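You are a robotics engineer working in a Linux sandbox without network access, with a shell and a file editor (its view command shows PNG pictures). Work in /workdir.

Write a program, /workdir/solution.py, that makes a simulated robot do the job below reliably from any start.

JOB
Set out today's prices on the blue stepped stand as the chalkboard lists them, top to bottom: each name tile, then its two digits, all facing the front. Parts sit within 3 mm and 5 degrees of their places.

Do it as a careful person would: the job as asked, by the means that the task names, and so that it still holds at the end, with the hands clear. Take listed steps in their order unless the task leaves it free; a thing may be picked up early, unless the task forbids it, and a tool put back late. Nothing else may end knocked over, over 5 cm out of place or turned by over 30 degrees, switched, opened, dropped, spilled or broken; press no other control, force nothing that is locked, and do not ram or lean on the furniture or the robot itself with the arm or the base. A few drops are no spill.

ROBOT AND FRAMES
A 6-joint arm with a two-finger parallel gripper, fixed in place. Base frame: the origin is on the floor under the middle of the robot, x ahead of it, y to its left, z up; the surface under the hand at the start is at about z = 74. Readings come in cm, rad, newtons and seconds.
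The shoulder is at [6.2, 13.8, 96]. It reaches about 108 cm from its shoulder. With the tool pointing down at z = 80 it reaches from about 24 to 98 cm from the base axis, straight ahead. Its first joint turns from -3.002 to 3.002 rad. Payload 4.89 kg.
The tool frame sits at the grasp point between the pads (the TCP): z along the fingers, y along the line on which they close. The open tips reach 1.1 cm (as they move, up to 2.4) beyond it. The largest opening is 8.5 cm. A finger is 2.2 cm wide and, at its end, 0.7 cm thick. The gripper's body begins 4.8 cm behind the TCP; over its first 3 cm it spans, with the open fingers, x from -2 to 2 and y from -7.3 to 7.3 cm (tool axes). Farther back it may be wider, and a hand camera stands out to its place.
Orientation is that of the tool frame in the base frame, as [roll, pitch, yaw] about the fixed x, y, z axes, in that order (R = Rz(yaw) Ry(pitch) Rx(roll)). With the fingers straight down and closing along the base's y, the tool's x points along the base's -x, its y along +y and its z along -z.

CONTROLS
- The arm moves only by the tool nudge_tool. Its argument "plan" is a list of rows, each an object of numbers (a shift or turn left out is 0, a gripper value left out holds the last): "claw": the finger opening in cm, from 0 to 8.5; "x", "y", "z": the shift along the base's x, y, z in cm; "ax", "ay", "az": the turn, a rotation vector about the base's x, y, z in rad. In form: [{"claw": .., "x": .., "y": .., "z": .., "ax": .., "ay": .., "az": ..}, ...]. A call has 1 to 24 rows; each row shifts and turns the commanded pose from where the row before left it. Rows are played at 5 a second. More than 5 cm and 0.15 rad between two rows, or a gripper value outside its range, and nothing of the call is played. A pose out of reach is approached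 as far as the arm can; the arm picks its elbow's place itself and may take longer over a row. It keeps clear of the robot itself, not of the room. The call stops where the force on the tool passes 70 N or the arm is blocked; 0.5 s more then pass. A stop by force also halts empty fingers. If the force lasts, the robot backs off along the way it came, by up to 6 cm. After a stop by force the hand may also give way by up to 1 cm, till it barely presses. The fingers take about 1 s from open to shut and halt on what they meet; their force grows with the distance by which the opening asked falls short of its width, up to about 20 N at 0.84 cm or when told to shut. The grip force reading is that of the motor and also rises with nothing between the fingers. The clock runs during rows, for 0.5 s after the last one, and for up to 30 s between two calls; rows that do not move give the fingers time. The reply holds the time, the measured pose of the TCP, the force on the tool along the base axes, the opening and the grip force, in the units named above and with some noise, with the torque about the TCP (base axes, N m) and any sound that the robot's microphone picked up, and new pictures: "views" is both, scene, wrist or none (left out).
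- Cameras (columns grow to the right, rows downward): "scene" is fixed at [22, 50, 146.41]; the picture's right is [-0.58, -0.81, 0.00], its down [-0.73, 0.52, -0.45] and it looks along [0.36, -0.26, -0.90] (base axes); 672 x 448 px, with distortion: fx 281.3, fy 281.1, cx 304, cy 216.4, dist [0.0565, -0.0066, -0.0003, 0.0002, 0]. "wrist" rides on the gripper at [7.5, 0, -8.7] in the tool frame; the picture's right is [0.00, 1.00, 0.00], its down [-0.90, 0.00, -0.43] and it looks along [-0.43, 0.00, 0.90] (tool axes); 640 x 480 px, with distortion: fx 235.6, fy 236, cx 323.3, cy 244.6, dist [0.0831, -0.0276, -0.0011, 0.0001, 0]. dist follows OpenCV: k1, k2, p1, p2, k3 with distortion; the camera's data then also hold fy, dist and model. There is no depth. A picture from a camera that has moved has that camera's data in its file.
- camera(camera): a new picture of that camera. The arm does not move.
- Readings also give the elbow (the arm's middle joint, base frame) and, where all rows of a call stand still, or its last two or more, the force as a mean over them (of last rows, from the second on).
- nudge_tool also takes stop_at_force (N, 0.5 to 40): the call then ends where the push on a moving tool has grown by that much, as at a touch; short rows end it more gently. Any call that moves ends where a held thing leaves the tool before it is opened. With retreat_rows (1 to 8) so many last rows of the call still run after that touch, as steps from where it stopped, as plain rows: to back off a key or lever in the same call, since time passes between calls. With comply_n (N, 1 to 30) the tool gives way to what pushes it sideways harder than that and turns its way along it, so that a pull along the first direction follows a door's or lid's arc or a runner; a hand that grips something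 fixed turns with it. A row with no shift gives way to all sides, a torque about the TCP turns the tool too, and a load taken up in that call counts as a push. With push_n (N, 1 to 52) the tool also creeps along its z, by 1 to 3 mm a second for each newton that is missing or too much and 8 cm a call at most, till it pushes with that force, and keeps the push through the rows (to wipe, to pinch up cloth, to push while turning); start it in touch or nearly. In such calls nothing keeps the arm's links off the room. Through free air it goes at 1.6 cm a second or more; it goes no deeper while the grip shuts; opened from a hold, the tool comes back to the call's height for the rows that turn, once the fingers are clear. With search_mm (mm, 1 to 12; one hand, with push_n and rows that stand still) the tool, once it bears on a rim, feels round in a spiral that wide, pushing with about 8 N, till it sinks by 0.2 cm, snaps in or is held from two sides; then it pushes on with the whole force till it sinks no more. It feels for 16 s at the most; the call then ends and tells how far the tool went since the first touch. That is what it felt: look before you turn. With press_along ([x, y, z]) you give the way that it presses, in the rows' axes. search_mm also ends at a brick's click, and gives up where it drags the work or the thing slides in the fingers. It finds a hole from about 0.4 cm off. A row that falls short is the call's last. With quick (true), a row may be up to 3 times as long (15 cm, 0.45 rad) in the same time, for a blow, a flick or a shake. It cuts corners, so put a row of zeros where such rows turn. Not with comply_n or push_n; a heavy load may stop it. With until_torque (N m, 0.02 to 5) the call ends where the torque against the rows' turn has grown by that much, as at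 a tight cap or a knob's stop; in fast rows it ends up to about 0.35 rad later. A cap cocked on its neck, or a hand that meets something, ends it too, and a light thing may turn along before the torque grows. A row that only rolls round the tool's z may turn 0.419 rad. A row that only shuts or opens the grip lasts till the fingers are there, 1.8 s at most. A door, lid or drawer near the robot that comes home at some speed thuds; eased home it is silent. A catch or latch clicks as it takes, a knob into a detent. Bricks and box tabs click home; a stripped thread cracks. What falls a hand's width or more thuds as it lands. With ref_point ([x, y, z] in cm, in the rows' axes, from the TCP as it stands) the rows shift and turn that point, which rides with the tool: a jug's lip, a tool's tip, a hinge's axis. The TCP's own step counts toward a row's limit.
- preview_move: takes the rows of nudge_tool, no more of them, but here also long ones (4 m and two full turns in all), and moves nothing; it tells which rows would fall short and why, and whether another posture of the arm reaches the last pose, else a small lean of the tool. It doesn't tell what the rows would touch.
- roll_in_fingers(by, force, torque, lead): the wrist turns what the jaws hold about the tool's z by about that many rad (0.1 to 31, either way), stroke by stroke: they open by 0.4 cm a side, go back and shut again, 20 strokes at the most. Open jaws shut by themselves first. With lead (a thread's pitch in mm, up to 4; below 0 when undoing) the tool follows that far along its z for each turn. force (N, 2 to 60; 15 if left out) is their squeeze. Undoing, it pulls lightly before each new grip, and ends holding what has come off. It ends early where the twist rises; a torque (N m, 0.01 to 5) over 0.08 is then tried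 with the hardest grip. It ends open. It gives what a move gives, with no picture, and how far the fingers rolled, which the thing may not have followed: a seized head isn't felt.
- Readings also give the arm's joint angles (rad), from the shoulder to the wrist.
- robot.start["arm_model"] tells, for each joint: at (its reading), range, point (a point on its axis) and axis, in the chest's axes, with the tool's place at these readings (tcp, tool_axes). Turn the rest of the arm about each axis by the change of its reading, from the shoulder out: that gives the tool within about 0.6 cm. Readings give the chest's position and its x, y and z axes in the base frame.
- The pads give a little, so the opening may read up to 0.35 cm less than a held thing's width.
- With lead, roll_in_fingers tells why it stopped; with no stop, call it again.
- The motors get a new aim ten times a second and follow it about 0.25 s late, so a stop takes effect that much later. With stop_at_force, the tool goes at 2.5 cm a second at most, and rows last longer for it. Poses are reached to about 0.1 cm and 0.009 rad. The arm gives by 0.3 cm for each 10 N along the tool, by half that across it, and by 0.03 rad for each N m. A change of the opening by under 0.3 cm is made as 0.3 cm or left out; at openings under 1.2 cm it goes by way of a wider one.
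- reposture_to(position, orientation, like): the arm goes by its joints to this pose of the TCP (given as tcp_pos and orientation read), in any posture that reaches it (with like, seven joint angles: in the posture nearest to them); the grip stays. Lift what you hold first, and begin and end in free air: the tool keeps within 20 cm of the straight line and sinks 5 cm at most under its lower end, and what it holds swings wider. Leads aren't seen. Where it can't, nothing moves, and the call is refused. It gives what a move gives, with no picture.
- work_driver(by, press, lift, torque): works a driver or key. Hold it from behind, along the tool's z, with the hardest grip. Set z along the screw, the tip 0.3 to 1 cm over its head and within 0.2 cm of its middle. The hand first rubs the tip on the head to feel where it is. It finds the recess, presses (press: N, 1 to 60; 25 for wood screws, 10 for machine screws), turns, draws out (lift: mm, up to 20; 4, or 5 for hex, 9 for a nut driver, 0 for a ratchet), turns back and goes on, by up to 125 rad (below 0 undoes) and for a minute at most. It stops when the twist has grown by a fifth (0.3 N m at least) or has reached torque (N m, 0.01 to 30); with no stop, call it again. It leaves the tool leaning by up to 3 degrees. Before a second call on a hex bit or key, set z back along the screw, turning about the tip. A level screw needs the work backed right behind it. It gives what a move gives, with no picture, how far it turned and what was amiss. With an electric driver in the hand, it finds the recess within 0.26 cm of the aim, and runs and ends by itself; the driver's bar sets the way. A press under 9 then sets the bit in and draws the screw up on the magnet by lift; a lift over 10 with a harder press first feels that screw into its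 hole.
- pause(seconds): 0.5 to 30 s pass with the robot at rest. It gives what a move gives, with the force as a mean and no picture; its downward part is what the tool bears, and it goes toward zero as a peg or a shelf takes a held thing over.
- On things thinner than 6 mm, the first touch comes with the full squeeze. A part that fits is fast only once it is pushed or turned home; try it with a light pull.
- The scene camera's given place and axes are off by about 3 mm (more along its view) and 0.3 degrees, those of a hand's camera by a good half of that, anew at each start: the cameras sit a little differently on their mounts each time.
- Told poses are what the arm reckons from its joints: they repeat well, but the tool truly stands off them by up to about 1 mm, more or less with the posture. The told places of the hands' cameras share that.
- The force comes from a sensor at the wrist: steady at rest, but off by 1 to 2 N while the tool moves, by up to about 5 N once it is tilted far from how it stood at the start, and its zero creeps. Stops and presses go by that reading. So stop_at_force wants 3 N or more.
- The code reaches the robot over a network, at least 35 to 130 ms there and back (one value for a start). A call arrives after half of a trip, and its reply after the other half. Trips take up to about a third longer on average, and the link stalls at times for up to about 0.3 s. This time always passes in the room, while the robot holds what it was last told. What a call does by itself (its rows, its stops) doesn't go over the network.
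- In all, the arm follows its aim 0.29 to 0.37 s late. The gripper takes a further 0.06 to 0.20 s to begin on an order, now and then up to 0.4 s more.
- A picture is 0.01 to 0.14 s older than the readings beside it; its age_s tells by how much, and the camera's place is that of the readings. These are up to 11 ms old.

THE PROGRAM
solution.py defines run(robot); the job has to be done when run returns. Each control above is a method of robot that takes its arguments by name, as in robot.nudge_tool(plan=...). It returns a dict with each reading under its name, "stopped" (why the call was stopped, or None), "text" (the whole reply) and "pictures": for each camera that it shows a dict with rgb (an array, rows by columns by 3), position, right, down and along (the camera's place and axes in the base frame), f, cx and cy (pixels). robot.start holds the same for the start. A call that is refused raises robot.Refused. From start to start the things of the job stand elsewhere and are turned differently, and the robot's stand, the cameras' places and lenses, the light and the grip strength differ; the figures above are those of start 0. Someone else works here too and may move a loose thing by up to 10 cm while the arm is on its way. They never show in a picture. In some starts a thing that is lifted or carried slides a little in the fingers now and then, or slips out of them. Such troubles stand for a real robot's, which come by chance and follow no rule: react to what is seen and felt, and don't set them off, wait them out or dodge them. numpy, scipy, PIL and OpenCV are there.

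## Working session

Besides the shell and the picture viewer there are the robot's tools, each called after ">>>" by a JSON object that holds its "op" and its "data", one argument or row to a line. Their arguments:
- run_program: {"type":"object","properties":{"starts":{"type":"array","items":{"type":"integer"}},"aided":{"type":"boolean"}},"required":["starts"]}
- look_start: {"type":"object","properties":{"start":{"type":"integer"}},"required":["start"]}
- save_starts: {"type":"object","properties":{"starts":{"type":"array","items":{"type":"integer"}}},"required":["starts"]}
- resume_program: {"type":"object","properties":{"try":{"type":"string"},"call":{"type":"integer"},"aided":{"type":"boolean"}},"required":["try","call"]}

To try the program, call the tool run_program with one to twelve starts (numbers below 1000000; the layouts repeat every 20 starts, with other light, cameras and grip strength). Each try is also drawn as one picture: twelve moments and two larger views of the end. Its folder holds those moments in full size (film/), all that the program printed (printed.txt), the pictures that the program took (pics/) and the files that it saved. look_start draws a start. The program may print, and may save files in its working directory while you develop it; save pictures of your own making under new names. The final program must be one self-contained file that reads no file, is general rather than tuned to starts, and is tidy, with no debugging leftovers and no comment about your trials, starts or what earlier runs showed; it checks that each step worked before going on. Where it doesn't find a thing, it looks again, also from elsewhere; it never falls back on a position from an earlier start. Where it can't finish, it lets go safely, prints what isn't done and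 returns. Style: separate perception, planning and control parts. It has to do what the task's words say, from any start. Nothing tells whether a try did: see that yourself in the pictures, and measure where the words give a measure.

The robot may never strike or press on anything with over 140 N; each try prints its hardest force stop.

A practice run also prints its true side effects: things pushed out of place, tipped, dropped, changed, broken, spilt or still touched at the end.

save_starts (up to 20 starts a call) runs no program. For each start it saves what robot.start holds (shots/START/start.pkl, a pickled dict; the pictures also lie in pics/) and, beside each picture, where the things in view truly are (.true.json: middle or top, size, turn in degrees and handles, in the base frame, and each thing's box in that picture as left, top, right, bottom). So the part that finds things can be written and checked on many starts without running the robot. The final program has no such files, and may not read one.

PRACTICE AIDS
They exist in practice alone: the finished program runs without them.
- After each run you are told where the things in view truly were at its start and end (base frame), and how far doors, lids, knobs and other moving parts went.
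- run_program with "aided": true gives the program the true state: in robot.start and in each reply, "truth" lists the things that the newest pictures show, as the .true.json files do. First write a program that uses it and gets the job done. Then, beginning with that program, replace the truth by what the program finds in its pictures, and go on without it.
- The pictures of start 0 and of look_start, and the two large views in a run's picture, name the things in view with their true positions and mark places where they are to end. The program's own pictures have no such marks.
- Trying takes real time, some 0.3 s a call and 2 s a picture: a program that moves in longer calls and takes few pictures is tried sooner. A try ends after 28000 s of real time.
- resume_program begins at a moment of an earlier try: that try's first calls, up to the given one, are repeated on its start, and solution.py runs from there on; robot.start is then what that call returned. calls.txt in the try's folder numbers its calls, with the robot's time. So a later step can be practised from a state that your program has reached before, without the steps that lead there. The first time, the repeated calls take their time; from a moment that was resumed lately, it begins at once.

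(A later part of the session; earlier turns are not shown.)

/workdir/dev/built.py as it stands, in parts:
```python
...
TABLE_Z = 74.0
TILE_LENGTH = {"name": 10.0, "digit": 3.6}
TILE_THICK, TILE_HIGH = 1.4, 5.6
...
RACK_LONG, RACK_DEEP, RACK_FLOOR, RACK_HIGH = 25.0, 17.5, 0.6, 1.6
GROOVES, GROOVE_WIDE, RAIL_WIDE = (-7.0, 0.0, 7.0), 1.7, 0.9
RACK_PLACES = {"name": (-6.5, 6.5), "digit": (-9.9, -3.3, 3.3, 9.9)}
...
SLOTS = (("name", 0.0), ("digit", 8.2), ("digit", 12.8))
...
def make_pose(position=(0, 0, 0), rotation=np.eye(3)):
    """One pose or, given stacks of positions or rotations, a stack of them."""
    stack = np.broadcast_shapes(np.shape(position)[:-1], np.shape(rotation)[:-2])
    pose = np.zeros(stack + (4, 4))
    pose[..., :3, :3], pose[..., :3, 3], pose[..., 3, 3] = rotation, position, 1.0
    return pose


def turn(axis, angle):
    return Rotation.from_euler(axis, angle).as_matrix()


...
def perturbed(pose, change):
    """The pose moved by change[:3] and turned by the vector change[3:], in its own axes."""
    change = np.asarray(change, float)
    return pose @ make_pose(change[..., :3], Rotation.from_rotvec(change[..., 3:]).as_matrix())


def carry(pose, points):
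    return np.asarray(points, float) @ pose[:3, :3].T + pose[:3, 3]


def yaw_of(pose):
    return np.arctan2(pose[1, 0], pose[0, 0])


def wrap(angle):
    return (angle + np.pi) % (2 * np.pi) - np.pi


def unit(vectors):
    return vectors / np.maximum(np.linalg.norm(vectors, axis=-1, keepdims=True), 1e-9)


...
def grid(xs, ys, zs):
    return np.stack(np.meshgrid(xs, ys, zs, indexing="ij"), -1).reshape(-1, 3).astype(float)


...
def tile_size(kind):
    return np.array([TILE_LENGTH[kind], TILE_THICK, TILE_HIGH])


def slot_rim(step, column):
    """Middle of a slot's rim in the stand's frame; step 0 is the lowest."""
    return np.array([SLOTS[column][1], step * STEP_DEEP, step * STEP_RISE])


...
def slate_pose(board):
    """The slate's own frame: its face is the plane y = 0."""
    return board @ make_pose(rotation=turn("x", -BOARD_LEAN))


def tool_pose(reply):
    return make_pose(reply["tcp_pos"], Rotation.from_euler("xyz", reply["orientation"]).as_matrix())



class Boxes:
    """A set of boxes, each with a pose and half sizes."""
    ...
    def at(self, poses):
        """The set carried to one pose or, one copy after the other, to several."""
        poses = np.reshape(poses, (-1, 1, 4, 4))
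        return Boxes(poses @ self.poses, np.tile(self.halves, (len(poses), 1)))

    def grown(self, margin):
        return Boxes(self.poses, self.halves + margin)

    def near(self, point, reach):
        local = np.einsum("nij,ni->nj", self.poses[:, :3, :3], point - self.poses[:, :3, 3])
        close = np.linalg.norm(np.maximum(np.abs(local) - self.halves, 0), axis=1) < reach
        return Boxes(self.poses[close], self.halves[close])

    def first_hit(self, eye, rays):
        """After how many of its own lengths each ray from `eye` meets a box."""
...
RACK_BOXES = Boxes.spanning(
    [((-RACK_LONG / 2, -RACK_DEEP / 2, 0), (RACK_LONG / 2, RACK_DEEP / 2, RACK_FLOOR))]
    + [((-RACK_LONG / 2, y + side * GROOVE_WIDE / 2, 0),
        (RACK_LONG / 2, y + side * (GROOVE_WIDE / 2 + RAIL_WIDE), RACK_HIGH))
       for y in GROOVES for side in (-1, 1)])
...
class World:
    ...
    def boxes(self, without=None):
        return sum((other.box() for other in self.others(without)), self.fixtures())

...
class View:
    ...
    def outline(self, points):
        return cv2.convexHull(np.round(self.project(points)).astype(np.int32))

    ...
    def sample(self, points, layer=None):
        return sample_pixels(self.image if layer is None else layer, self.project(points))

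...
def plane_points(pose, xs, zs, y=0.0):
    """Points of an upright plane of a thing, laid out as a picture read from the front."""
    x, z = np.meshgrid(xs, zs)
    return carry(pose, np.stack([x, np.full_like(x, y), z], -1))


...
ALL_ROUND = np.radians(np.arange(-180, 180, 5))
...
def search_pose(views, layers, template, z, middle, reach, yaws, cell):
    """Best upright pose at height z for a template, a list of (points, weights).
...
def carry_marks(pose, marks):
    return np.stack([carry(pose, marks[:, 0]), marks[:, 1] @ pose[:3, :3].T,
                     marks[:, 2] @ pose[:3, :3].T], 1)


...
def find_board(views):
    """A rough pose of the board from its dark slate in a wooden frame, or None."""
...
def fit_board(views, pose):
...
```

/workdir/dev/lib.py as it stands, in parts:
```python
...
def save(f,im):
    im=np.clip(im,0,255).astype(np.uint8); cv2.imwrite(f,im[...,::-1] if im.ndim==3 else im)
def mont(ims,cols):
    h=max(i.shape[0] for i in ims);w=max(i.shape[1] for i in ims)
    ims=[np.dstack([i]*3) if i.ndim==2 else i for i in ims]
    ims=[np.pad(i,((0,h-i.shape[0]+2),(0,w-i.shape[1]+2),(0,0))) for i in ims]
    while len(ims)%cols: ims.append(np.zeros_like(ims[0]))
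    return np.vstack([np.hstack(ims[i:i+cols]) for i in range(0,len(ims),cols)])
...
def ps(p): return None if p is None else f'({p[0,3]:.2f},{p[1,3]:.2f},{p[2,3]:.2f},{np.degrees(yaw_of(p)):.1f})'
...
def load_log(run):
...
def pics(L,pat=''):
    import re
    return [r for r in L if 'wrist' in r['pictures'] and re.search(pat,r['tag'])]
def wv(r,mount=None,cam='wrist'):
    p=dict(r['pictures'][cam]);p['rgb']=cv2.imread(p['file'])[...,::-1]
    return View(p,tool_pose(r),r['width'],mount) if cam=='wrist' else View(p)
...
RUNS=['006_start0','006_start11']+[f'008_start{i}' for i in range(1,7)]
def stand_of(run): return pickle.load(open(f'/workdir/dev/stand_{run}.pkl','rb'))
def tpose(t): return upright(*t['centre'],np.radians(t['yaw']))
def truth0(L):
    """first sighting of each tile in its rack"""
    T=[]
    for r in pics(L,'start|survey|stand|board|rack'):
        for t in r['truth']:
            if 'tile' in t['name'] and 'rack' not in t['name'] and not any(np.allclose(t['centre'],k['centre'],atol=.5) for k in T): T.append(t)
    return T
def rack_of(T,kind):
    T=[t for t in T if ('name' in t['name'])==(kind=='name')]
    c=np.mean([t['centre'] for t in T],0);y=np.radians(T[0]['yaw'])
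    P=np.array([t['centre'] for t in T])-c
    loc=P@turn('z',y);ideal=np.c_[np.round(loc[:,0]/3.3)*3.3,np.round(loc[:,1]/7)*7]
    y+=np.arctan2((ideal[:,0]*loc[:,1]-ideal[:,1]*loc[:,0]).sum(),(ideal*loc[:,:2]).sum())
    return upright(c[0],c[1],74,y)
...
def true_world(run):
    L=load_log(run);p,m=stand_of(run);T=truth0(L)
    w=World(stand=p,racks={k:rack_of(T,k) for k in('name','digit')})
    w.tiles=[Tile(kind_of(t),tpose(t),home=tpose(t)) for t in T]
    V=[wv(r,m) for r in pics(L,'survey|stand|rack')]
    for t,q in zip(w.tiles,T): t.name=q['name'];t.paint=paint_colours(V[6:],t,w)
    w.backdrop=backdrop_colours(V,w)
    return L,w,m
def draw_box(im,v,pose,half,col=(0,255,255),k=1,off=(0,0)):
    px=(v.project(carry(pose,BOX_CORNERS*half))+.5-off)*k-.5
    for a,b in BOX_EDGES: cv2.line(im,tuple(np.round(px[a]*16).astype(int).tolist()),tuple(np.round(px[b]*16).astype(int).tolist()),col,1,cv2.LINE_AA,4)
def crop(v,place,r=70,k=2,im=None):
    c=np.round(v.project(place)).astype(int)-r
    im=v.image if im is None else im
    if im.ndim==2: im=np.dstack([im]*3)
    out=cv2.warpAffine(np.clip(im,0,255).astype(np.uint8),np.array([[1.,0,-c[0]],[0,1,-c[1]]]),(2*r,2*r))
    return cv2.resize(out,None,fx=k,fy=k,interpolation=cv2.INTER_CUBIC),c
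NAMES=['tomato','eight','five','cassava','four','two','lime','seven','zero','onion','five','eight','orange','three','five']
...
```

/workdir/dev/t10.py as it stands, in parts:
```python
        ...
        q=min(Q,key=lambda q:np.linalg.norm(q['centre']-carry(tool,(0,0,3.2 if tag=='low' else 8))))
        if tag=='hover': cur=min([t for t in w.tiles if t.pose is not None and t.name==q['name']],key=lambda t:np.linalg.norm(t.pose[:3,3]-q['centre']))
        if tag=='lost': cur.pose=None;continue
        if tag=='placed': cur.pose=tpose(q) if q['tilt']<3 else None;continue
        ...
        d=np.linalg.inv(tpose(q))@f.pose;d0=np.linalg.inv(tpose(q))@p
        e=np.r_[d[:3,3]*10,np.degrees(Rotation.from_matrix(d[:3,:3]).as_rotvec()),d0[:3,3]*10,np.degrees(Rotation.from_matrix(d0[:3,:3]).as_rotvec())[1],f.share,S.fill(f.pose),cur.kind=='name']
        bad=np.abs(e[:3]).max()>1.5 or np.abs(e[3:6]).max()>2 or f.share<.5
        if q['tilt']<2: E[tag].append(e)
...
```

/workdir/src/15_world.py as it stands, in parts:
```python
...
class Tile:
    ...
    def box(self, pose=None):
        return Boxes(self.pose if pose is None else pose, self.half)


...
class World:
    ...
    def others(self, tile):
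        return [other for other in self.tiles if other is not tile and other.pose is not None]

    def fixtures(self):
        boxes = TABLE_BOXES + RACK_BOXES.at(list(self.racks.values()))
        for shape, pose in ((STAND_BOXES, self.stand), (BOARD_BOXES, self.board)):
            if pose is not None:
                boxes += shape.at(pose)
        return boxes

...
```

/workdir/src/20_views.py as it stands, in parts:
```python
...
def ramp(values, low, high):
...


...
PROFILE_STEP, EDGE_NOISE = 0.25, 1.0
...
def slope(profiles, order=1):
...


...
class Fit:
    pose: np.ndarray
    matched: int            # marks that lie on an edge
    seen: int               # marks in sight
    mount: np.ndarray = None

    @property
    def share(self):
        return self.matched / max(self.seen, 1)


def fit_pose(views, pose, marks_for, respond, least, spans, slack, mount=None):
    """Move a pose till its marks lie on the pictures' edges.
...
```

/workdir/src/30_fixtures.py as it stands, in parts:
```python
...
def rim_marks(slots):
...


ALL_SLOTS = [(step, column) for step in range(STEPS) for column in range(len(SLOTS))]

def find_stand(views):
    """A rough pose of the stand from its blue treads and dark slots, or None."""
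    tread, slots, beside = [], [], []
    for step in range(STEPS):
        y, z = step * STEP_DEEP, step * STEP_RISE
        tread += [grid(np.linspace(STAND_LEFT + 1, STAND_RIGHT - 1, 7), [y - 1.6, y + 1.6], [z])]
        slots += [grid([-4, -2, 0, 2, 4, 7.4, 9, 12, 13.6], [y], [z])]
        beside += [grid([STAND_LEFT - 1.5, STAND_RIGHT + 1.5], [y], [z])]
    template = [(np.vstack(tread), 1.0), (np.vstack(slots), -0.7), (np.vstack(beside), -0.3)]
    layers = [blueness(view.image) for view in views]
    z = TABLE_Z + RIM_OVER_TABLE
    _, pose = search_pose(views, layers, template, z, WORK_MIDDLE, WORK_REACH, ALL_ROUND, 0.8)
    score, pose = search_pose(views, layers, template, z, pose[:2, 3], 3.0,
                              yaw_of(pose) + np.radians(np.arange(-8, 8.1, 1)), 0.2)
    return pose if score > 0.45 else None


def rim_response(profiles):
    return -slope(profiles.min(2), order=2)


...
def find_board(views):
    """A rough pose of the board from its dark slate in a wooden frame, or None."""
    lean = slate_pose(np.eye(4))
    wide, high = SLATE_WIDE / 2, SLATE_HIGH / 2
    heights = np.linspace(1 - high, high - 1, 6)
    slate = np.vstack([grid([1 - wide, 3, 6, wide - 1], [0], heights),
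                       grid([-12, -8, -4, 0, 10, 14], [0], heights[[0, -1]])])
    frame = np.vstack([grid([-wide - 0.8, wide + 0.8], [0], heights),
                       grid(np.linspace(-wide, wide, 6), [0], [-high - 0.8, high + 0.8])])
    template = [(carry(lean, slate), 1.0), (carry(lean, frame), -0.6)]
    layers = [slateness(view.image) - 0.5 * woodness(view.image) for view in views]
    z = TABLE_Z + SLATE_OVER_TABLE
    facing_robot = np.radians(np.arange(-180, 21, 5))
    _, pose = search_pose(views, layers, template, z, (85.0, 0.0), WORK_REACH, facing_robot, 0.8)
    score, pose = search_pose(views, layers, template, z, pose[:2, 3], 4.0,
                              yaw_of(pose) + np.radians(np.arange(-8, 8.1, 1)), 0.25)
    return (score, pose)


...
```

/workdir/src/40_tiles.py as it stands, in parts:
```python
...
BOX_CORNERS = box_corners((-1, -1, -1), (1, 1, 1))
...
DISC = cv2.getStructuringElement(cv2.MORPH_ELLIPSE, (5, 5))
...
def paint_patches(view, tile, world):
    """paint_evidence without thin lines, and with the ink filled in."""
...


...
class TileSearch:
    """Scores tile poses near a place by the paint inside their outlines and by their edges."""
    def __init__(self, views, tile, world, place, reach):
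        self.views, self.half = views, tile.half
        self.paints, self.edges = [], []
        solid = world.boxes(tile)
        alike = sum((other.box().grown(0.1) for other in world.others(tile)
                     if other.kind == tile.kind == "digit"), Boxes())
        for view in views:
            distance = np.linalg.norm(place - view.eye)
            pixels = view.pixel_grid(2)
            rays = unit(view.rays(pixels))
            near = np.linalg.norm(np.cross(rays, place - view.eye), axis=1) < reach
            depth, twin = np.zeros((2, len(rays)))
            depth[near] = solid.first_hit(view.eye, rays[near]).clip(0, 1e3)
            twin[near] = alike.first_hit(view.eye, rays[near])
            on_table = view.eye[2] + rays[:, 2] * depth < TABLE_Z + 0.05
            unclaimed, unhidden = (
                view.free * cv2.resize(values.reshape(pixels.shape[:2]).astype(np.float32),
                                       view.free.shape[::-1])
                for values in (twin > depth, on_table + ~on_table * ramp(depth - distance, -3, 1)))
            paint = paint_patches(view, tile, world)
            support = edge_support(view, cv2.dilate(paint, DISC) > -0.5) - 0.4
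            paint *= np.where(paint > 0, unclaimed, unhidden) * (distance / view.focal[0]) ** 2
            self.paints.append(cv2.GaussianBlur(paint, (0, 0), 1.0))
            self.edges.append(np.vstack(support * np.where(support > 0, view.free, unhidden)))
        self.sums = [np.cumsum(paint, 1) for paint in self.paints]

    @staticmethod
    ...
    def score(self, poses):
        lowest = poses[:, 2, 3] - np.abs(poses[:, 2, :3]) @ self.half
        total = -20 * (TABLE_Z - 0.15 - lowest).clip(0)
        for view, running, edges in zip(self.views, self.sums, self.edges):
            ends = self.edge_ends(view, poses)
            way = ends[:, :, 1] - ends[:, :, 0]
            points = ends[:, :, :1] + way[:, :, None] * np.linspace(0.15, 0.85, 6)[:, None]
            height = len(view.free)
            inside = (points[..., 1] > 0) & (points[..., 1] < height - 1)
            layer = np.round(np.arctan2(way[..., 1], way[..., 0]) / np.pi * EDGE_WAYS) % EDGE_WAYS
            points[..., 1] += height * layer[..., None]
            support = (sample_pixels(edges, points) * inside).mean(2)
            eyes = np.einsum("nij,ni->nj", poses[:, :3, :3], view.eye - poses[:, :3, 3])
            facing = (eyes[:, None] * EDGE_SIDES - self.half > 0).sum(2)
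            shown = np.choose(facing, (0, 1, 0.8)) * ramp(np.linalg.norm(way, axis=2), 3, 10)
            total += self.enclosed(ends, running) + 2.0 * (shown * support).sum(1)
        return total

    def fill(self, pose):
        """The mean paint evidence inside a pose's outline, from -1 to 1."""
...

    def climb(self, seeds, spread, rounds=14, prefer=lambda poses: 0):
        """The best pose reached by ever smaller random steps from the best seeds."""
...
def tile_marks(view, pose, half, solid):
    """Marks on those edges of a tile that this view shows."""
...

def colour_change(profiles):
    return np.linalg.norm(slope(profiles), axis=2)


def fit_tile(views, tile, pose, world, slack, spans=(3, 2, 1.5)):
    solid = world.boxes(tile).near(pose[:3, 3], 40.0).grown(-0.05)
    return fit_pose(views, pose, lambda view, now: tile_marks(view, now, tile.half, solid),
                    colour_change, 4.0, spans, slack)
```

View /workdir/dev/m.png

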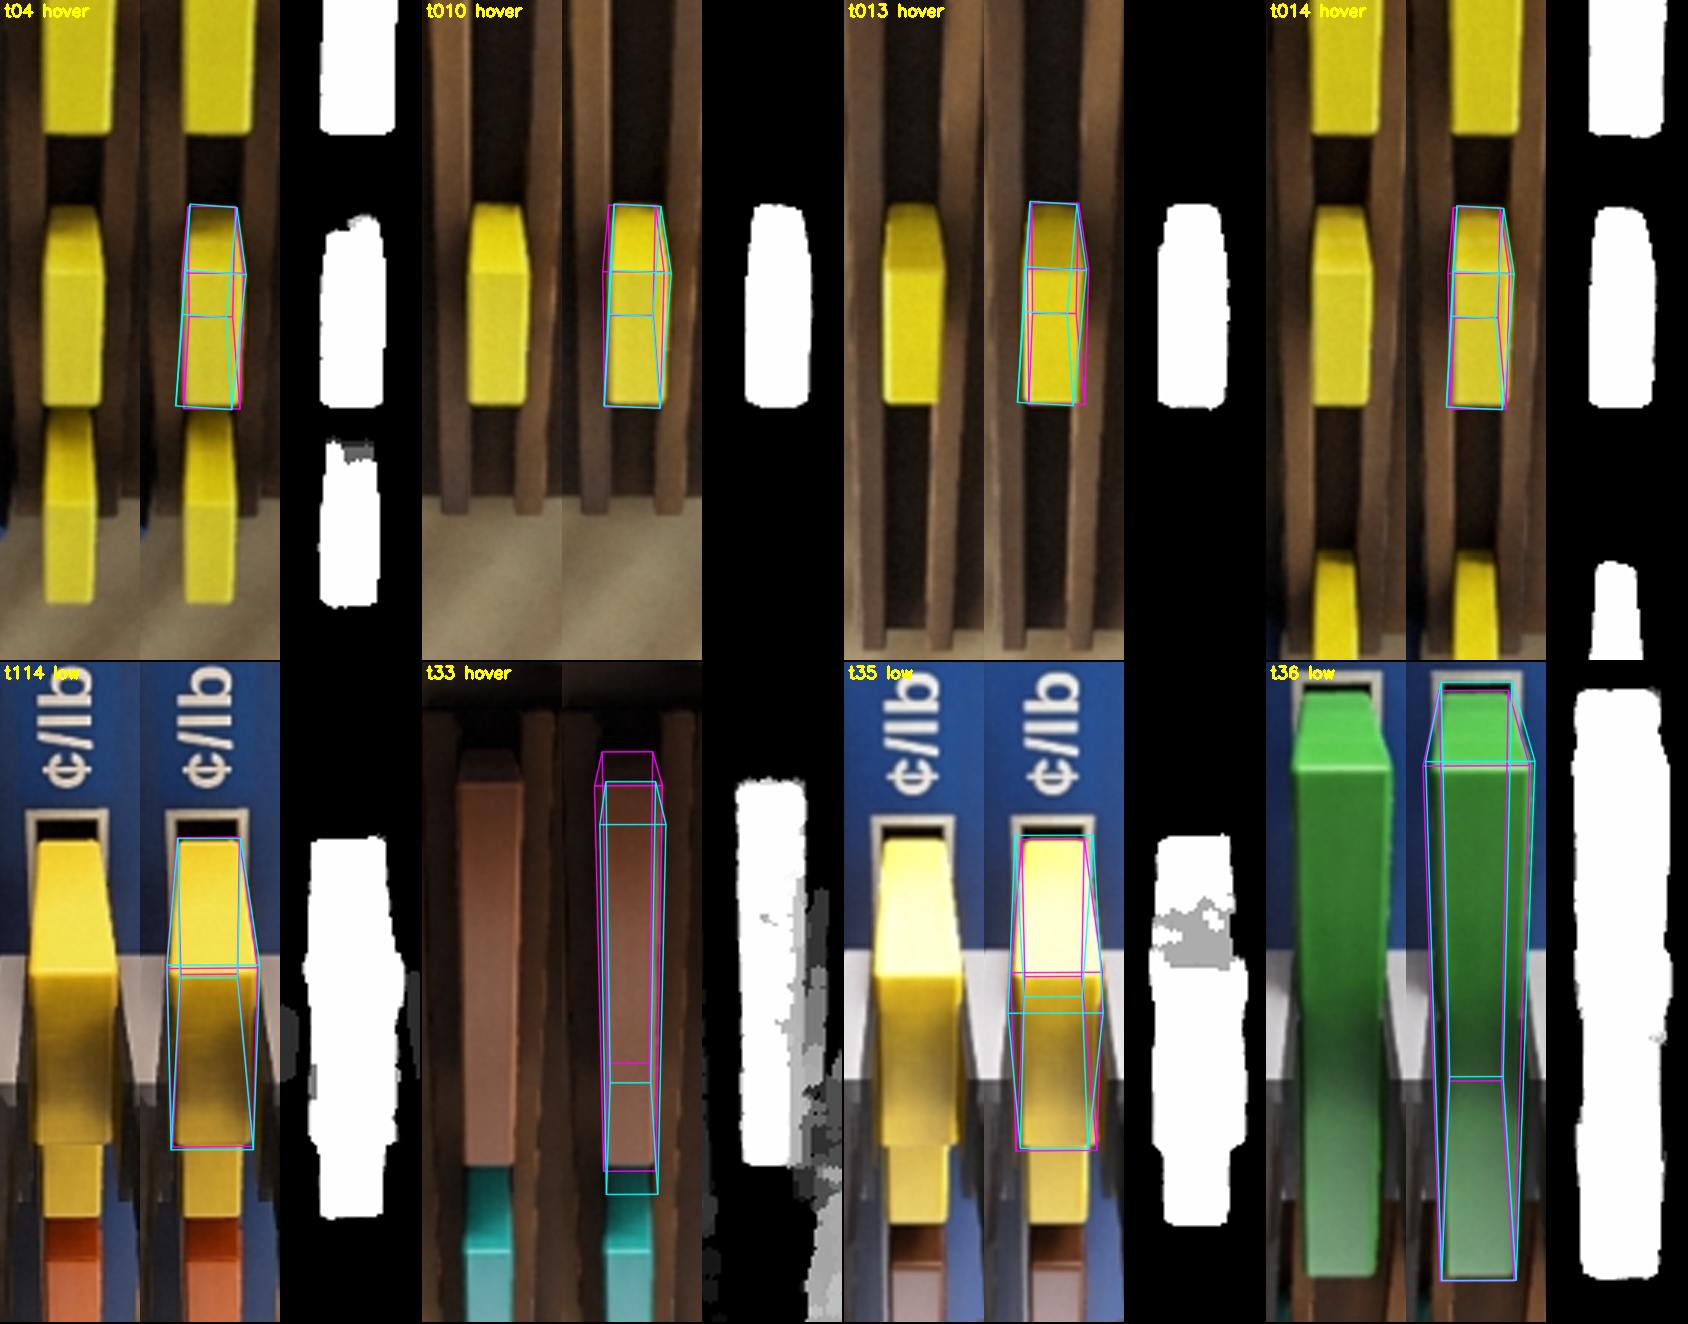

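```bash
cd /workdir && python3 - <<'E'
s=open('src/40_tiles.py').read()
s=s.replace("cv2.dilate(paint, DISC) > -0.5","cv2.dilate(paint, None) > -0.5")
s=s.replace("ramp(np.linalg.norm(way, axis=2), 3, 10)","ramp(np.linalg.norm(way, axis=2), 3, 20)")
a=s.index('def colour_change')
s=s[:a]+'''def colour_change(profiles):
    """How fast the colour changes, counted only where it leaves that of the inside."""
    inside = profiles[:, :4].mean(1, keepdims=True)
    behind = np.roll(profiles, int(1.75 / PROFILE_STEP), axis=1)
    likeness = 1 / (1 + (np.linalg.norm(behind - inside, axis=2) / 60) ** 2)
    change = np.linalg.norm(slope(profiles), axis=2)
    peaks = change >= maximum_filter(change, size=(1, 5))
    return change * np.where(maximum_filter(peaks * likeness, size=(1, 5)) > 0.4, 1, 0)


def fit_tile(views, tile, pose, world, slack):
    solid = world.boxes(tile).near(pose[:3, 3], 40.0).grown(-0.05)
    return fit_pose(views, pose, lambda view, now: tile_marks(view, now, tile.half, solid),
                    colour_change, 4.0, (2.5, 2, 1.5), slack)


def track_tile(views, tile, expected, world, wander):
    """Fit a tile that should be at a pose, but may have wandered along and about its axes."""
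    wander = np.array(wander, float)
    corners = BOX_CORNERS * tile.half

    def prefer(poses):
        moves = (poses - expected)[:, :3] @ np.c_[corners, np.ones(8)].T
        far = np.linalg.norm(moves, axis=1).mean(1)
        return 2.0 / (1 + (far / 0.2) ** 2) - 0.4 * far

    search = TileSearch(views, tile, world, expected[:3, 3], 9.0)
    random = np.random.default_rng(0)
    steps = random.normal(size=(1200, 6)) * wander * random.choice([0.1, 0.4, 1.0], (1200, 1))
    pose = search.climb(perturbed(expected, np.r_[np.zeros((1, 6)), steps]), 0.3 * wander, 10, prefer)
    fit = fit_tile(views, tile, pose, world, np.minimum(wander, [0.2] * 3 + [0.04] * 3))
    fit.fill = search.fill(fit.pose)
    return fit
'''
open('src/40_tiles.py','w').write(s)
s=open('src/20_views.py').read()
s=s.replace("    mount: np.ndarray = None\n\n    @property","    mount: np.ndarray = None\n    fill: float = 1.0       # how well the paint inside the outline agrees, from -1 to 1\n\n    @property")
open('src/20_views.py','w').write(s)
s=open('dev/t10.py').read()
a=s.index("        if tag=='hover':\n            p0");b=s.index("        tt+=")
s=s[:a]+'''        J=float(os.environ.get('J',0))
        if tag=='hover':
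            p0=perturbed(tpose(q),np.random.randn(6)*(.05+J,.05+J,0,0,0,.01+J*.05))
            f=track_tile([v],cur,p0,w,(1,1,0,0,0,.1))
        else:
            side=np.sign(tool[:3,0]@w.stand[:3,0]);G=make_pose((0,0,3.2),np.diag([side,-side,-1.]))
            v.free[:395]=1;p0=perturbed(tool@np.linalg.inv(G),np.random.randn(6)*(J,0,J,0,J*.3,0))
            f=track_tile([v],cur,p0,w,(1,.05,1,.005,.5,.005))
        p=f.pose
'''+s[b:]
s=s.replace("S.fill(f.pose)","f.fill").replace("d0[:3,3]*10,np.degrees(Rotation.from_matrix(d0[:3,:3]).as_rotvec())[1],","").replace("np.abs(e[3:6]).max()>2","np.abs(e[3:6]).max()>3")
s=s.replace("            pass","            print(run,r['tag'],q['tilt'],e.round(1))")
open('dev/t10.py','w').write(s)
E
(python3 dev/t10.py 006_start0 006_start11 008_start1 008_start3 > /tmp/a.txt &  J=.5 python3 dev/t10.py 006_start0 006_start11 008_start1 008_start3 > /tmp/b.txt; wait); cat /tmp/a.txt /tmp/b.txt
```

```text
006_start0 13 hover 0 [-0.1 -1.5  0.   0.   0.  -3.   0.9  1.   0. ]
hover 0 40 
  med [-0.03 -0.15  0.    0.    0.    0.25  0.87  1.    0.  ] 
  sd  [0.63 0.46 0.   0.   0.   0.83 0.05 0.05 0.  ]
hover 1 20 
  med [-0.06 -0.13  0.    0.    0.   -0.2   0.79  0.99  1.  ] 
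  sd  [0.7  0.44 0.   0.   0.   0.31 0.07 0.04 0.  ]
low 0 18 
  med [-0.32  0.04 -0.17  0.07 -0.88 -0.07  0.75  1.    0.  ] 
  sd  [0.54 0.27 0.47 0.18 0.58 0.38 0.07 0.03 0.  ]
low 1 9 
  med [-0.22 -0.1  -0.08  0.1  -0.62 -0.27  0.74  0.98  1.  ] 
  sd  [0.44 0.35 0.18 0.19 0.2  0.23 0.06 0.11 0.  ]
24.340055227279663
006_start0 8 hover 0 [ 1.3 -1.   0.   0.   0.  -4.   0.8  1.   0. ]
006_start0 13 hover 0 [-0.1 -1.5  0.   0.   0.  -3.2  0.8  1.   0. ]
008_start1 7 low 1 [ 1.  -0.2  2.2  0.4  1.5  0.5  0.6  1.   0. ]
008_start1 14 low 0 [ 1.1  0.   2.  -0.2  1.5 -0.9  0.7  1.   0. ]
008_start3 12 low 1 [-2.5 -1.1 -3.2 -0.6  2.1 -0.3  0.7  0.6  1. ]
hover 0 40 
  med [-0.03 -0.17  0.    0.    0.    0.35  0.87  1.    0.  ] 
  sd  [0.66 0.5  0.   0.   0.   1.1  0.05 0.05 0.  ]
hover 1 20 
  med [-0.06 -0.14  0.    0.    0.   -0.37  0.81  0.99  1.  ] 
  sd  [0.71 0.48 0.   0.   0.   0.41 0.07 0.04 0.  ]
low 0 18 
  med [-0.12  0.05 -0.27 -0.07 -0.93 -0.06  0.73  0.99  0.  ] 
  sd  [0.74 0.29 0.87 0.25 0.94 0.4  0.06 0.03 0.  ]
low 1 9 
  med [-0.34 -0.05 -0.08  0.02 -0.58 -0.26  0.73  0.98  1.  ] 
  sd  [0.84 0.5  1.   0.34 0.86 0.18 0.04 0.11 0.  ]
24.308465003967285
```

```bash
cd /workdir && python3 - <<'E'
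s=open('src/40_tiles.py').read()
s=s.replace('''        alike = sum((other.box().grown(0.1) for other in world.others(tile)
                     if other.kind == tile.kind == "digit"), Boxes())
''','''        alike = world.look_alikes(tile).grown(0.1)
''')
s=s.replace('''            paint *= np.where(paint > 0, unclaimed, unhidden) * (distance / view.focal[0]) ** 2
''','''            paint *= np.where(paint > 0, unclaimed, unhidden)
''')
s=s.replace('''        self.sums = [np.cumsum(paint, 1) for paint in self.paints]
''','''            self.sums.append(np.cumsum(self.paints[-1], 1) * (distance / view.focal[0]) ** 2)
''').replace("self.paints, self.edges = [], []","self.paints, self.sums, self.edges = [], [], []")
s+='''

def stray_places(view, tile, world):
    """Places where this view shows a patch of the tile's paint that no other tile explains."""
    paint = paint_patches(view, tile, world) * view.free
    alike = world.look_alikes(tile).grown(0.3)
    for pose, half in zip(alike.poses, alike.halves):
        corners = carry(pose, BOX_CORNERS * half)
        if ((corners - view.eye) @ view.pose[:3, 2]).min() > 3:
            cv2.fillConvexPoly(paint, view.outline(corners), 0)
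    size = 0.45 * tile.half[0] ** 0.5 * view.focal[0] / (view.eye[2] - TABLE_Z)
    paint = paint.clip(0)
    blobs = cv2.GaussianBlur(paint, (0, 0), size) - cv2.GaussianBlur(paint, (0, 0), 5 * size)
    rows, columns = np.nonzero((blobs > 0.3) & (blobs == maximum_filter(blobs, int(8 * size))))
    if not len(rows):
        return []
    rays = unit(view.rays(np.c_[columns, rows]))
    depths = world.boxes(tile).first_hit(view.eye, rays).clip(0, 1e3)
    places = view.eye + rays * (depths[:, None] - 1.5)
    around = cv2.GaussianBlur(paint, (0, 0), 2.5 * size) - cv2.GaussianBlur(paint, (0, 0), 8 * size)
    return [(float(blobs[row, column] + around[row, column]), place)
            for row, column, place in zip(rows, columns, places)
            if np.linalg.norm(place - world.stand[:3, 3]) < 65]


def solve_tile(views, tile, world, place):
    """Fit a tile that lies in any way near a place. Which face is which is left open."""
    steps = np.arange(-7, 7.1, 0.5)
    cells = place + grid(steps, steps, steps)
    search = TileSearch(views, tile, world, place, 12.0)
    votes = np.array([view.sample(cells, paint) for view, paint in zip(views, search.paints)])
    votes = (votes.mean(0) + votes.min(0)).clip(0) * (cells[:, 2] > TABLE_Z)
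    votes = gaussian_filter(votes.reshape((len(steps),) * 3), 1 + tile.half[0] / 2, mode="constant")
    middle = cells[votes.argmax()]

    random = np.random.default_rng(0)
    resting = [turn("z", yaw) @ tipped for yaw in np.arange(0, np.pi, 0.1)
               for tipped in (np.eye(3), turn("x", np.pi / 2), turn("y", np.pi / 2))]
    rotations = np.r_[np.tile(resting, (12, 1, 1)), Rotation.random(3000, random).as_matrix()]
    seeds = make_pose(middle + random.normal(0, 0.5, (len(rotations), 3)), rotations)
    search = TileSearch(views, tile, world, middle, 9.0)
    pose = search.climb(seeds, np.array([0.7] * 3 + [0.25] * 3), 24)
    fit = fit_tile(views, tile, pose, world, [0.3] * 3 + [0.08] * 3)
    fit.fill = search.fill(fit.pose)
    return fit
'''
open('src/40_tiles.py','w').write(s)
s=open('src/15_world.py').read()
s=s.replace('''    def fixtures(self):''','''    def look_alikes(self, tile):
        return sum((other.box() for other in self.others(tile)
                    if other.kind == tile.kind == "digit"), Boxes())

    def fixtures(self):''')
open('src/15_world.py','w').write(s)
E
cat > dev/t11.py <<'E'
from lib import *
ims=[]
for run in sys.argv[1:]:
    L,w,m=true_world(run);cur=None;done=set()
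    for r in pics(L,r'^\d+ (hover|placed|lost)'):
        n,tag=r['tag'].split();n=int(n);tool=tool_pose(r)
        Q=[q for q in r['truth'] if NAMES[n] in q['name']]
        q=min(Q,key=lambda q:np.linalg.norm(q['centre']-carry(tool,(0,0,8))),default=None)
        if tag=='hover': cur=min([t for t in w.tiles if t.pose is not None and t.name==q['name']],key=lambda t:np.linalg.norm(t.pose[:3,3]-q['centre']))
        if tag=='placed': cur.pose=tpose(q) if q and q['tilt']<12 else None
        if tag=='lost' and n not in done:
            done.add(n);cur.pose=None;V=[wv(x,m) for x in pics(L,f'^{n} lost')];t0=time.time()
            C=sorted(stray_places(V[0],cur,w),key=lambda c:-c[0])
            print(run,n,len(V),[(round(s,2),p.round(0).tolist()) for s,p in C[:4]],[(q['centre'],q['yaw'],q['tilt']) for q in Q])
            for s,p in C[:1]:
                f=solve_tile(V,cur,w,p);print('    ',f.pose[:3,3],f.pose[2,:3],round(f.share,2),round(f.fill,2),round(time.time()-t0,1))
                for v in V:
                    im,c=crop(v,f.pose[:3,3],70,2);draw_box(im,v,f.pose,cur.half,(0,255,255),2,c);ims.append(im)
                cur.pose=f.pose
save('dev/m.png',mont(ims,6))
E
python3 dev/t11.py 008_start2 008_start3 008_start6 006_start11
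```

```text
008_start2 4 3 [(1.21, [77.0, 26.0, 75.0])] [([77.2, 25.2, 74.7], -149.0, 90)]
     [77.196 25.159 74.74 ] [-0.002  1.     0.009] 0.88 0.92 1.2
008_start2 11 3 [(1.15, [88.0, 4.0, 75.0]), (1.03, [58.0, 36.0, 83.0]), (1.03, [88.0, 51.0, 75.0]), (0.98, [57.0, 32.0, 81.0])] [([69.3, 44.9, 75.8], 134.0, 90), ([81.8, 7.8, 77.4], -23.0, 0)]
     [81.373  8.139 77.77 ] [-0.039  0.007  0.999] 0.85 0.95 0.8
008_start3 0 3 [(1.05, [102.0, 64.0, 75.0]), (0.96, [44.0, 30.0, 75.0]), (0.95, [49.0, 25.0, 75.0])] [([46.6, 27.9, 76.8], -43.0, 0)]
     [90.962 59.39  78.474] [-0.077  0.124  0.989] 0.19 0.99 0.8
008_start3 10 3 [(1.23, [82.0, 8.0, 76.0])] [([73.6, 36.1, 87.2], -45.0, 0), ([82.6, 9.6, 76.3], -51.0, 90), ([87.0, 3.3, 77.4], -77.0, 0)]
     [82.549  9.491 76.343] [-0.031  0.999  0.023] 0.82 1.0 1.1
008_start3 11 3 [(0.96, [58.0, 18.0, 75.0]), (0.86, [58.0, 14.0, 75.0])] [([70.4, 39.3, 87.2], -45.0, 0), ([57.1, 15.8, 74.7], -8.0, 90)]
     [57.122 15.721 74.738] [-0.006  1.     0.016] 0.82 1.0 1.2
008_start6 12 3 [(1.17, [43.0, 2.0, 75.0]), (1.14, [49.0, -1.0, 75.0])] [([46.2, 0.1, 74.7], -20.0, 90)]
     [46.225  0.077 74.783] [ 0.003  0.999 -0.039] 0.96 0.99 1.2
```

View /workdir/dev/m.png

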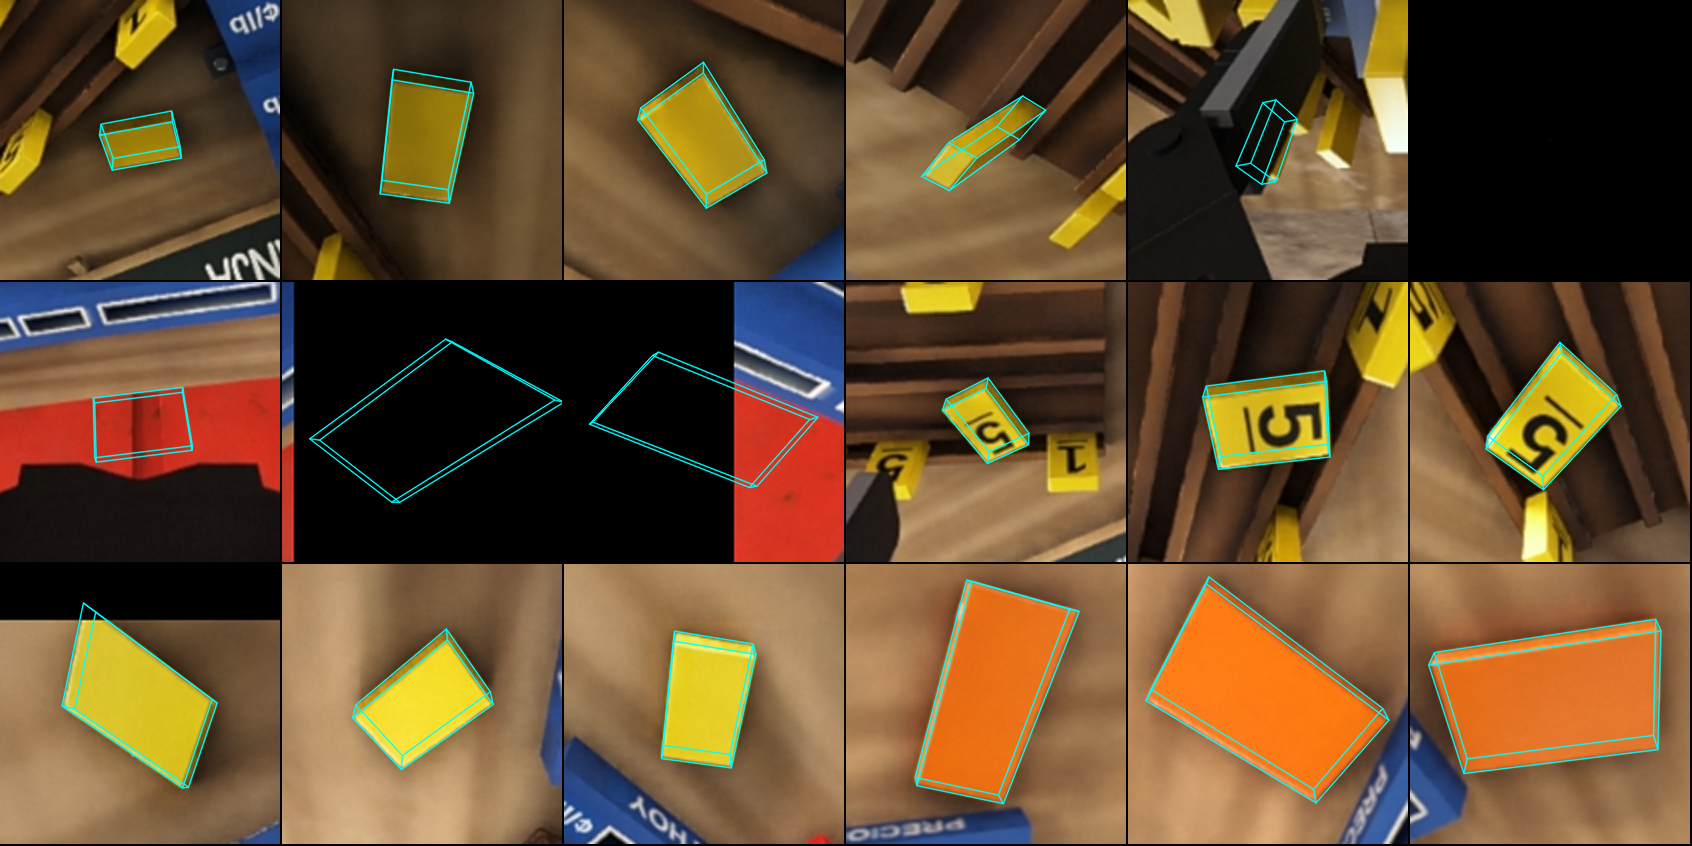

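```bash
cd /workdir && python3 - <<'E'
s=open('src/30_fixtures.py').read()
a=s.index('def find_stand');b=s.index('def rim_response')
body=s[a:b]
s=s[:b]+'''def centre_stand(views, pose):
    """The pose nearby at which the slots' white rims match these close views best."""
    marks = rim_marks(ALL_SLOTS)
    holes = [slot_rim(step, column) + grid([-1, 0, 1], [0], [0]) * (TILE_LENGTH[kind] / 2 - 0.5)
             for step in range(STEPS) for column, (kind, _) in enumerate(SLOTS)]
    template = [(marks[::2, 0], 1.0), (marks[marks[:, 1, 1] > 0.5, 0], 1.0), (np.vstack(holes), -1.0)]
    layers = [ramp(cv2.morphologyEx(view.image.min(2), cv2.MORPH_TOPHAT, np.ones((7, 7))), 20, 70)
              for view in views]
    return search_pose(views, layers, template, pose[2, 3], pose[:2, 3], 5.0,
                       yaw_of(pose) + np.radians(np.arange(-6, 6.1)), 0.2)[1]


'''+s[b:]
s=s.replace("    return (score, pose)\n","    return pose if score > 0.7 else None\n")
open('src/30_fixtures.py','w').write(s)
E
cat > src/45_racks.py <<'E'


# =============================================================================================
# Perception: the racks
# =============================================================================================

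def rack_places(kind):
    return grid(RACK_PLACES[kind], GROOVES, [RACK_FLOOR + TILE_HIGH / 2])


def rack_layer(image, kind):
    """High on tiles of this kind, lower on the dark rack, 0 elsewhere."""
    hue, saturation, value = np.moveaxis(cv2.cvtColor(
        cv2.GaussianBlur(image, (0, 0), 0.7) / 255, cv2.COLOR_RGB2HSV), -1, 0)
    yellow, blue, warm = (ramp(np.abs(hue - middle), wide + 6, wide)
                          for middle, wide in ((52, 11), (222, 22), (32, 20)))
    vivid = ramp(saturation - 0.28 * warm, 0.35, 0.5) * ramp(value, 0.12, 0.25) * (1 - blue)
    dark = ramp(value / np.median(value), 0.65, 0.4) * ramp(np.abs(hue - 22), 40, 25)
    return np.maximum(vivid * (yellow if kind == "digit" else 1 - yellow), 0.35 * dark)


def find_rack(views, kind, middle, reach):
    """A rough pose of the rack with tiles of this kind, up to half a turn, or None."""
    half = tile_size(kind) / 2
    body = grid(np.linspace(-0.8, 0.8, int(half[0]) + 1) * half[0], [0], [0.5, half[2] - 0.1])
    places = rack_places(kind)
    long, deep = RACK_LONG / 2 + 2.5, RACK_DEEP / 2 + 2.5
    beside = np.vstack([grid([-long, long], GROOVES, [0]),
                        grid(np.linspace(-long, long, 6), [-deep, deep], [0])])
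    template = [((places[:, None] + body).reshape(-1, 3), 1.0), (beside, -0.7),
                (grid(np.linspace(-11, 11, 6), [-3.5, 3.5], [RACK_FLOOR]), 0.25),
                (np.vstack([places + (0, side * 2, half[2]) for side in (-1, 1)]), -0.3)]
    layers = [rack_layer(view.image, kind) for view in views]
    _, pose = search_pose(views, layers, template, TABLE_Z, middle, reach, ALL_ROUND[:36], 0.7)
    score, pose = search_pose(views, layers, template, TABLE_Z, pose[:2, 3], 2.5,
                              yaw_of(pose) + np.radians(np.arange(-6, 6.1)), 0.15)
    return (score,pose)


def fit_rack(views, kind, pose, places):
    """Fit the rack by the edges of the tiles that stand at these places in it."""
    half = tile_size(kind) / 2
    tiles = Boxes(make_pose(places), np.tile(half - 0.05, (len(places), 1)))

    def marks_for(view, now):
        solid = (tiles + RACK_BOXES.grown(-0.05)).at(now)
        return np.vstack([carry_marks(place, tile_marks(view, now @ place, half, solid))
                          for place in tiles.poses])

    return fit_pose(views, pose, marks_for, colour_change, 4.0, (5, 3, 2), (0.5, 0.5, 0, 0, 0, 0.04))
E
cat > dev/t12.py <<'E'
from lib import *
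for run in RUNS:
    L=load_log(run);p,m=stand_of(run);T=truth0(L)
    V=[wv(L[0],cam='scene')]+[wv(r,m) for r in pics(L,'survey')]
    for kind,key in (('name','name'),('digit','number')):
        R=rack_of(T,kind);t0=time.time()
        s,q=find_rack(V,kind,p[:2,3],60)
        C=[wv(r,m) for r in pics(L,'rack '+key)]
        s2,q2=find_rack(C+V[1:],kind,q[:2,3],8)
        f=fit_rack(C,kind,q2,rack_places(kind))
        e=lambda q:np.r_[(np.linalg.inv(R)@q)[:2,3],np.degrees(wrap(2*(yaw_of(q)-yaw_of(R)))/2)].round(2)
        print(run,kind,round(s,2),e(q),round(s2,2),e(q2),e(f.pose),round(f.share,2),round(time.time()-t0,1))
E
python3 dev/t12.py
```

```text
006_start0 name 0.71 [-0.61  0.53  0.42] 0.72 [-0.48  0.37  1.42] [ 0.09  0.03 -0.21] 0.8 0.8
006_start0 digit 0.91 [-0.19  0.44 -0.56] 0.93 [ 0.02  0.24 -0.56] [ 0.05 -0.05 -0.07] 0.81 0.8
006_start11 name 0.79 [-0.16  0.29  0.42] 0.83 [-0.36  0.24 -0.58] [-0.03 -0.06 -0.01] 0.75 0.7
006_start11 digit 0.79 [-0.38 -0.92 -0.14] 0.87 [-0.12 -0.11 -1.14] [-0.02 -0.01  0.04] 0.85 0.7
008_start1 name 0.82 [ 0.8   0.38 -0.07] 0.88 [-0.32  0.29 -0.07] [-0.03 -0.02 -0.  ] 0.78 0.8
008_start1 digit 0.89 [-0.29 -0.64  0.6 ] 0.95 [-0.2  -0.45 -0.4 ] [-0.03  0.03  0.03] 0.87 0.8
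008_start2 name 0.79 [0.45 0.3  0.57] 0.82 [0.45 0.3  0.57] [-0.04 -0.01 -0.02] 0.87 0.7
008_start2 digit 0.83 [-0.08  0.48 -0.97] 0.91 [0.08 0.11 0.03] [-0.01  0.02 -0.03] 0.78 0.7
008_start3 name 0.81 [ 0.53  0.35 -0.82] 0.81 [-0.24  0.32 -0.82] [ 0.08 -0.04 -0.26] 0.81 0.7
008_start3 digit 0.81 [-0.24 -0.27 -0.42] 0.9 [-0.13 -0.45 -0.42] [ 0.07  0.01 -0.07] 0.81 0.7
008_start4 name 0.87 [-0.08  0.31  0.42] 0.86 [-0.29  0.26 -0.58] [-0.02 -0.08  0.  ] 0.82 0.7
008_start4 digit 0.85 [-0.33 -0.6   1.34] 0.91 [-0.11 -0.08 -0.66] [-0.03 -0.01  0.03] 0.79 0.7
008_start5 name 0.8 [0.5  0.52 0.57] 0.9 [0.3  0.16 0.57] [ 0.04 -0.04 -0.18] 0.72 0.7
008_start5 digit 0.86 [ 0.91  0.29 -0.75] 0.85 [0.76 0.27 0.25] [ 0.94  0.6  -0.15] 0.8 0.7
008_start6 name 0.75 [0.29 0.26 1.01] 0.77 [-0.39  0.21  1.01] [ 0.06 -0.02 -0.09] 0.73 0.6
008_start6 digit 0.81 [-0.12  0.51 -0.65] 0.9 [0.06 0.16 0.35] [ 0.06 -0.04 -0.18] 0.79 0.7
```

```bash
cd /workdir && cat > dev/t13.py <<'E'
from lib import *
ims=[];fs=[]
for run in ['008_start1','008_start2','006_start0']:
    L,w,m=true_world(run)
    V=[wv(r,m) for r in pics(L,'survey')];B=wv(pics(L,'board')[0],m)
    b=find_board(V);f=fit_board(V+[B],b);print(f.share,ps(f.pose))
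    ims.append(B.sample(plane_points(slate_pose(f.pose),np.arange(-18,18,1/12),np.arange(15,-15,-1/12))))
    row=[]
    for t in sorted(w.tiles,key=lambda t:t.kind):
        v=wv(pics(L,'rack '+('name' if t.kind=='name' else 'number'))[0],m)
        row.append(np.pad(v.sample(plane_points(t.pose,np.arange(-t.half[0],t.half[0],1/12),np.arange(2.8,-2.8,-1/12),-.7)),((0,2),(0,2),(0,0))))
    fs.append(np.hstack(row))
a=mont(ims,3);b=mont(fs,1);save('dev/m.png',mont([a,b],1)[:len(a)+len(b)+4])
E
python3 dev/t13.py
```

```text
Traceback (most recent call last):
  File "/workdir/dev/t13.py", line 6, in <module>
    b=find_board(V);f=fit_board(V+[B],b);print(f.share,ps(f.pose))
                      ~~~~~~~~~^^^^^^^^^
  File "/workdir/dev/built.py", line 606, in fit_board
    return fit_pose(views, pose, lambda view, now: marks,
  File "/workdir/dev/built.py", line 494, in fit_pose
    now = placed(values)
  File "/workdir/dev/built.py", line 485, in placed
    return perturbed(pose, change[:6])
  File "/workdir/dev/built.py", line 98, in perturbed
    return pose @ make_pose(change[..., :3], Rotation.from_rotvec(change[..., 3:]).as_matrix())
           ~~~~~^~~~~~~~~~~~~~~~~~~~~~~~~~~~~~~~~~~~~~~~~~~~~~~~~~~~~~~~~~~~~~~~~~~~~~~~~~~~~~~
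ValueError: matmul: Input operand 0 does not have enough dimensions (has 0, gufunc core with signature (n?,k),(k,m?)->(n?,m?) requires 1)
```

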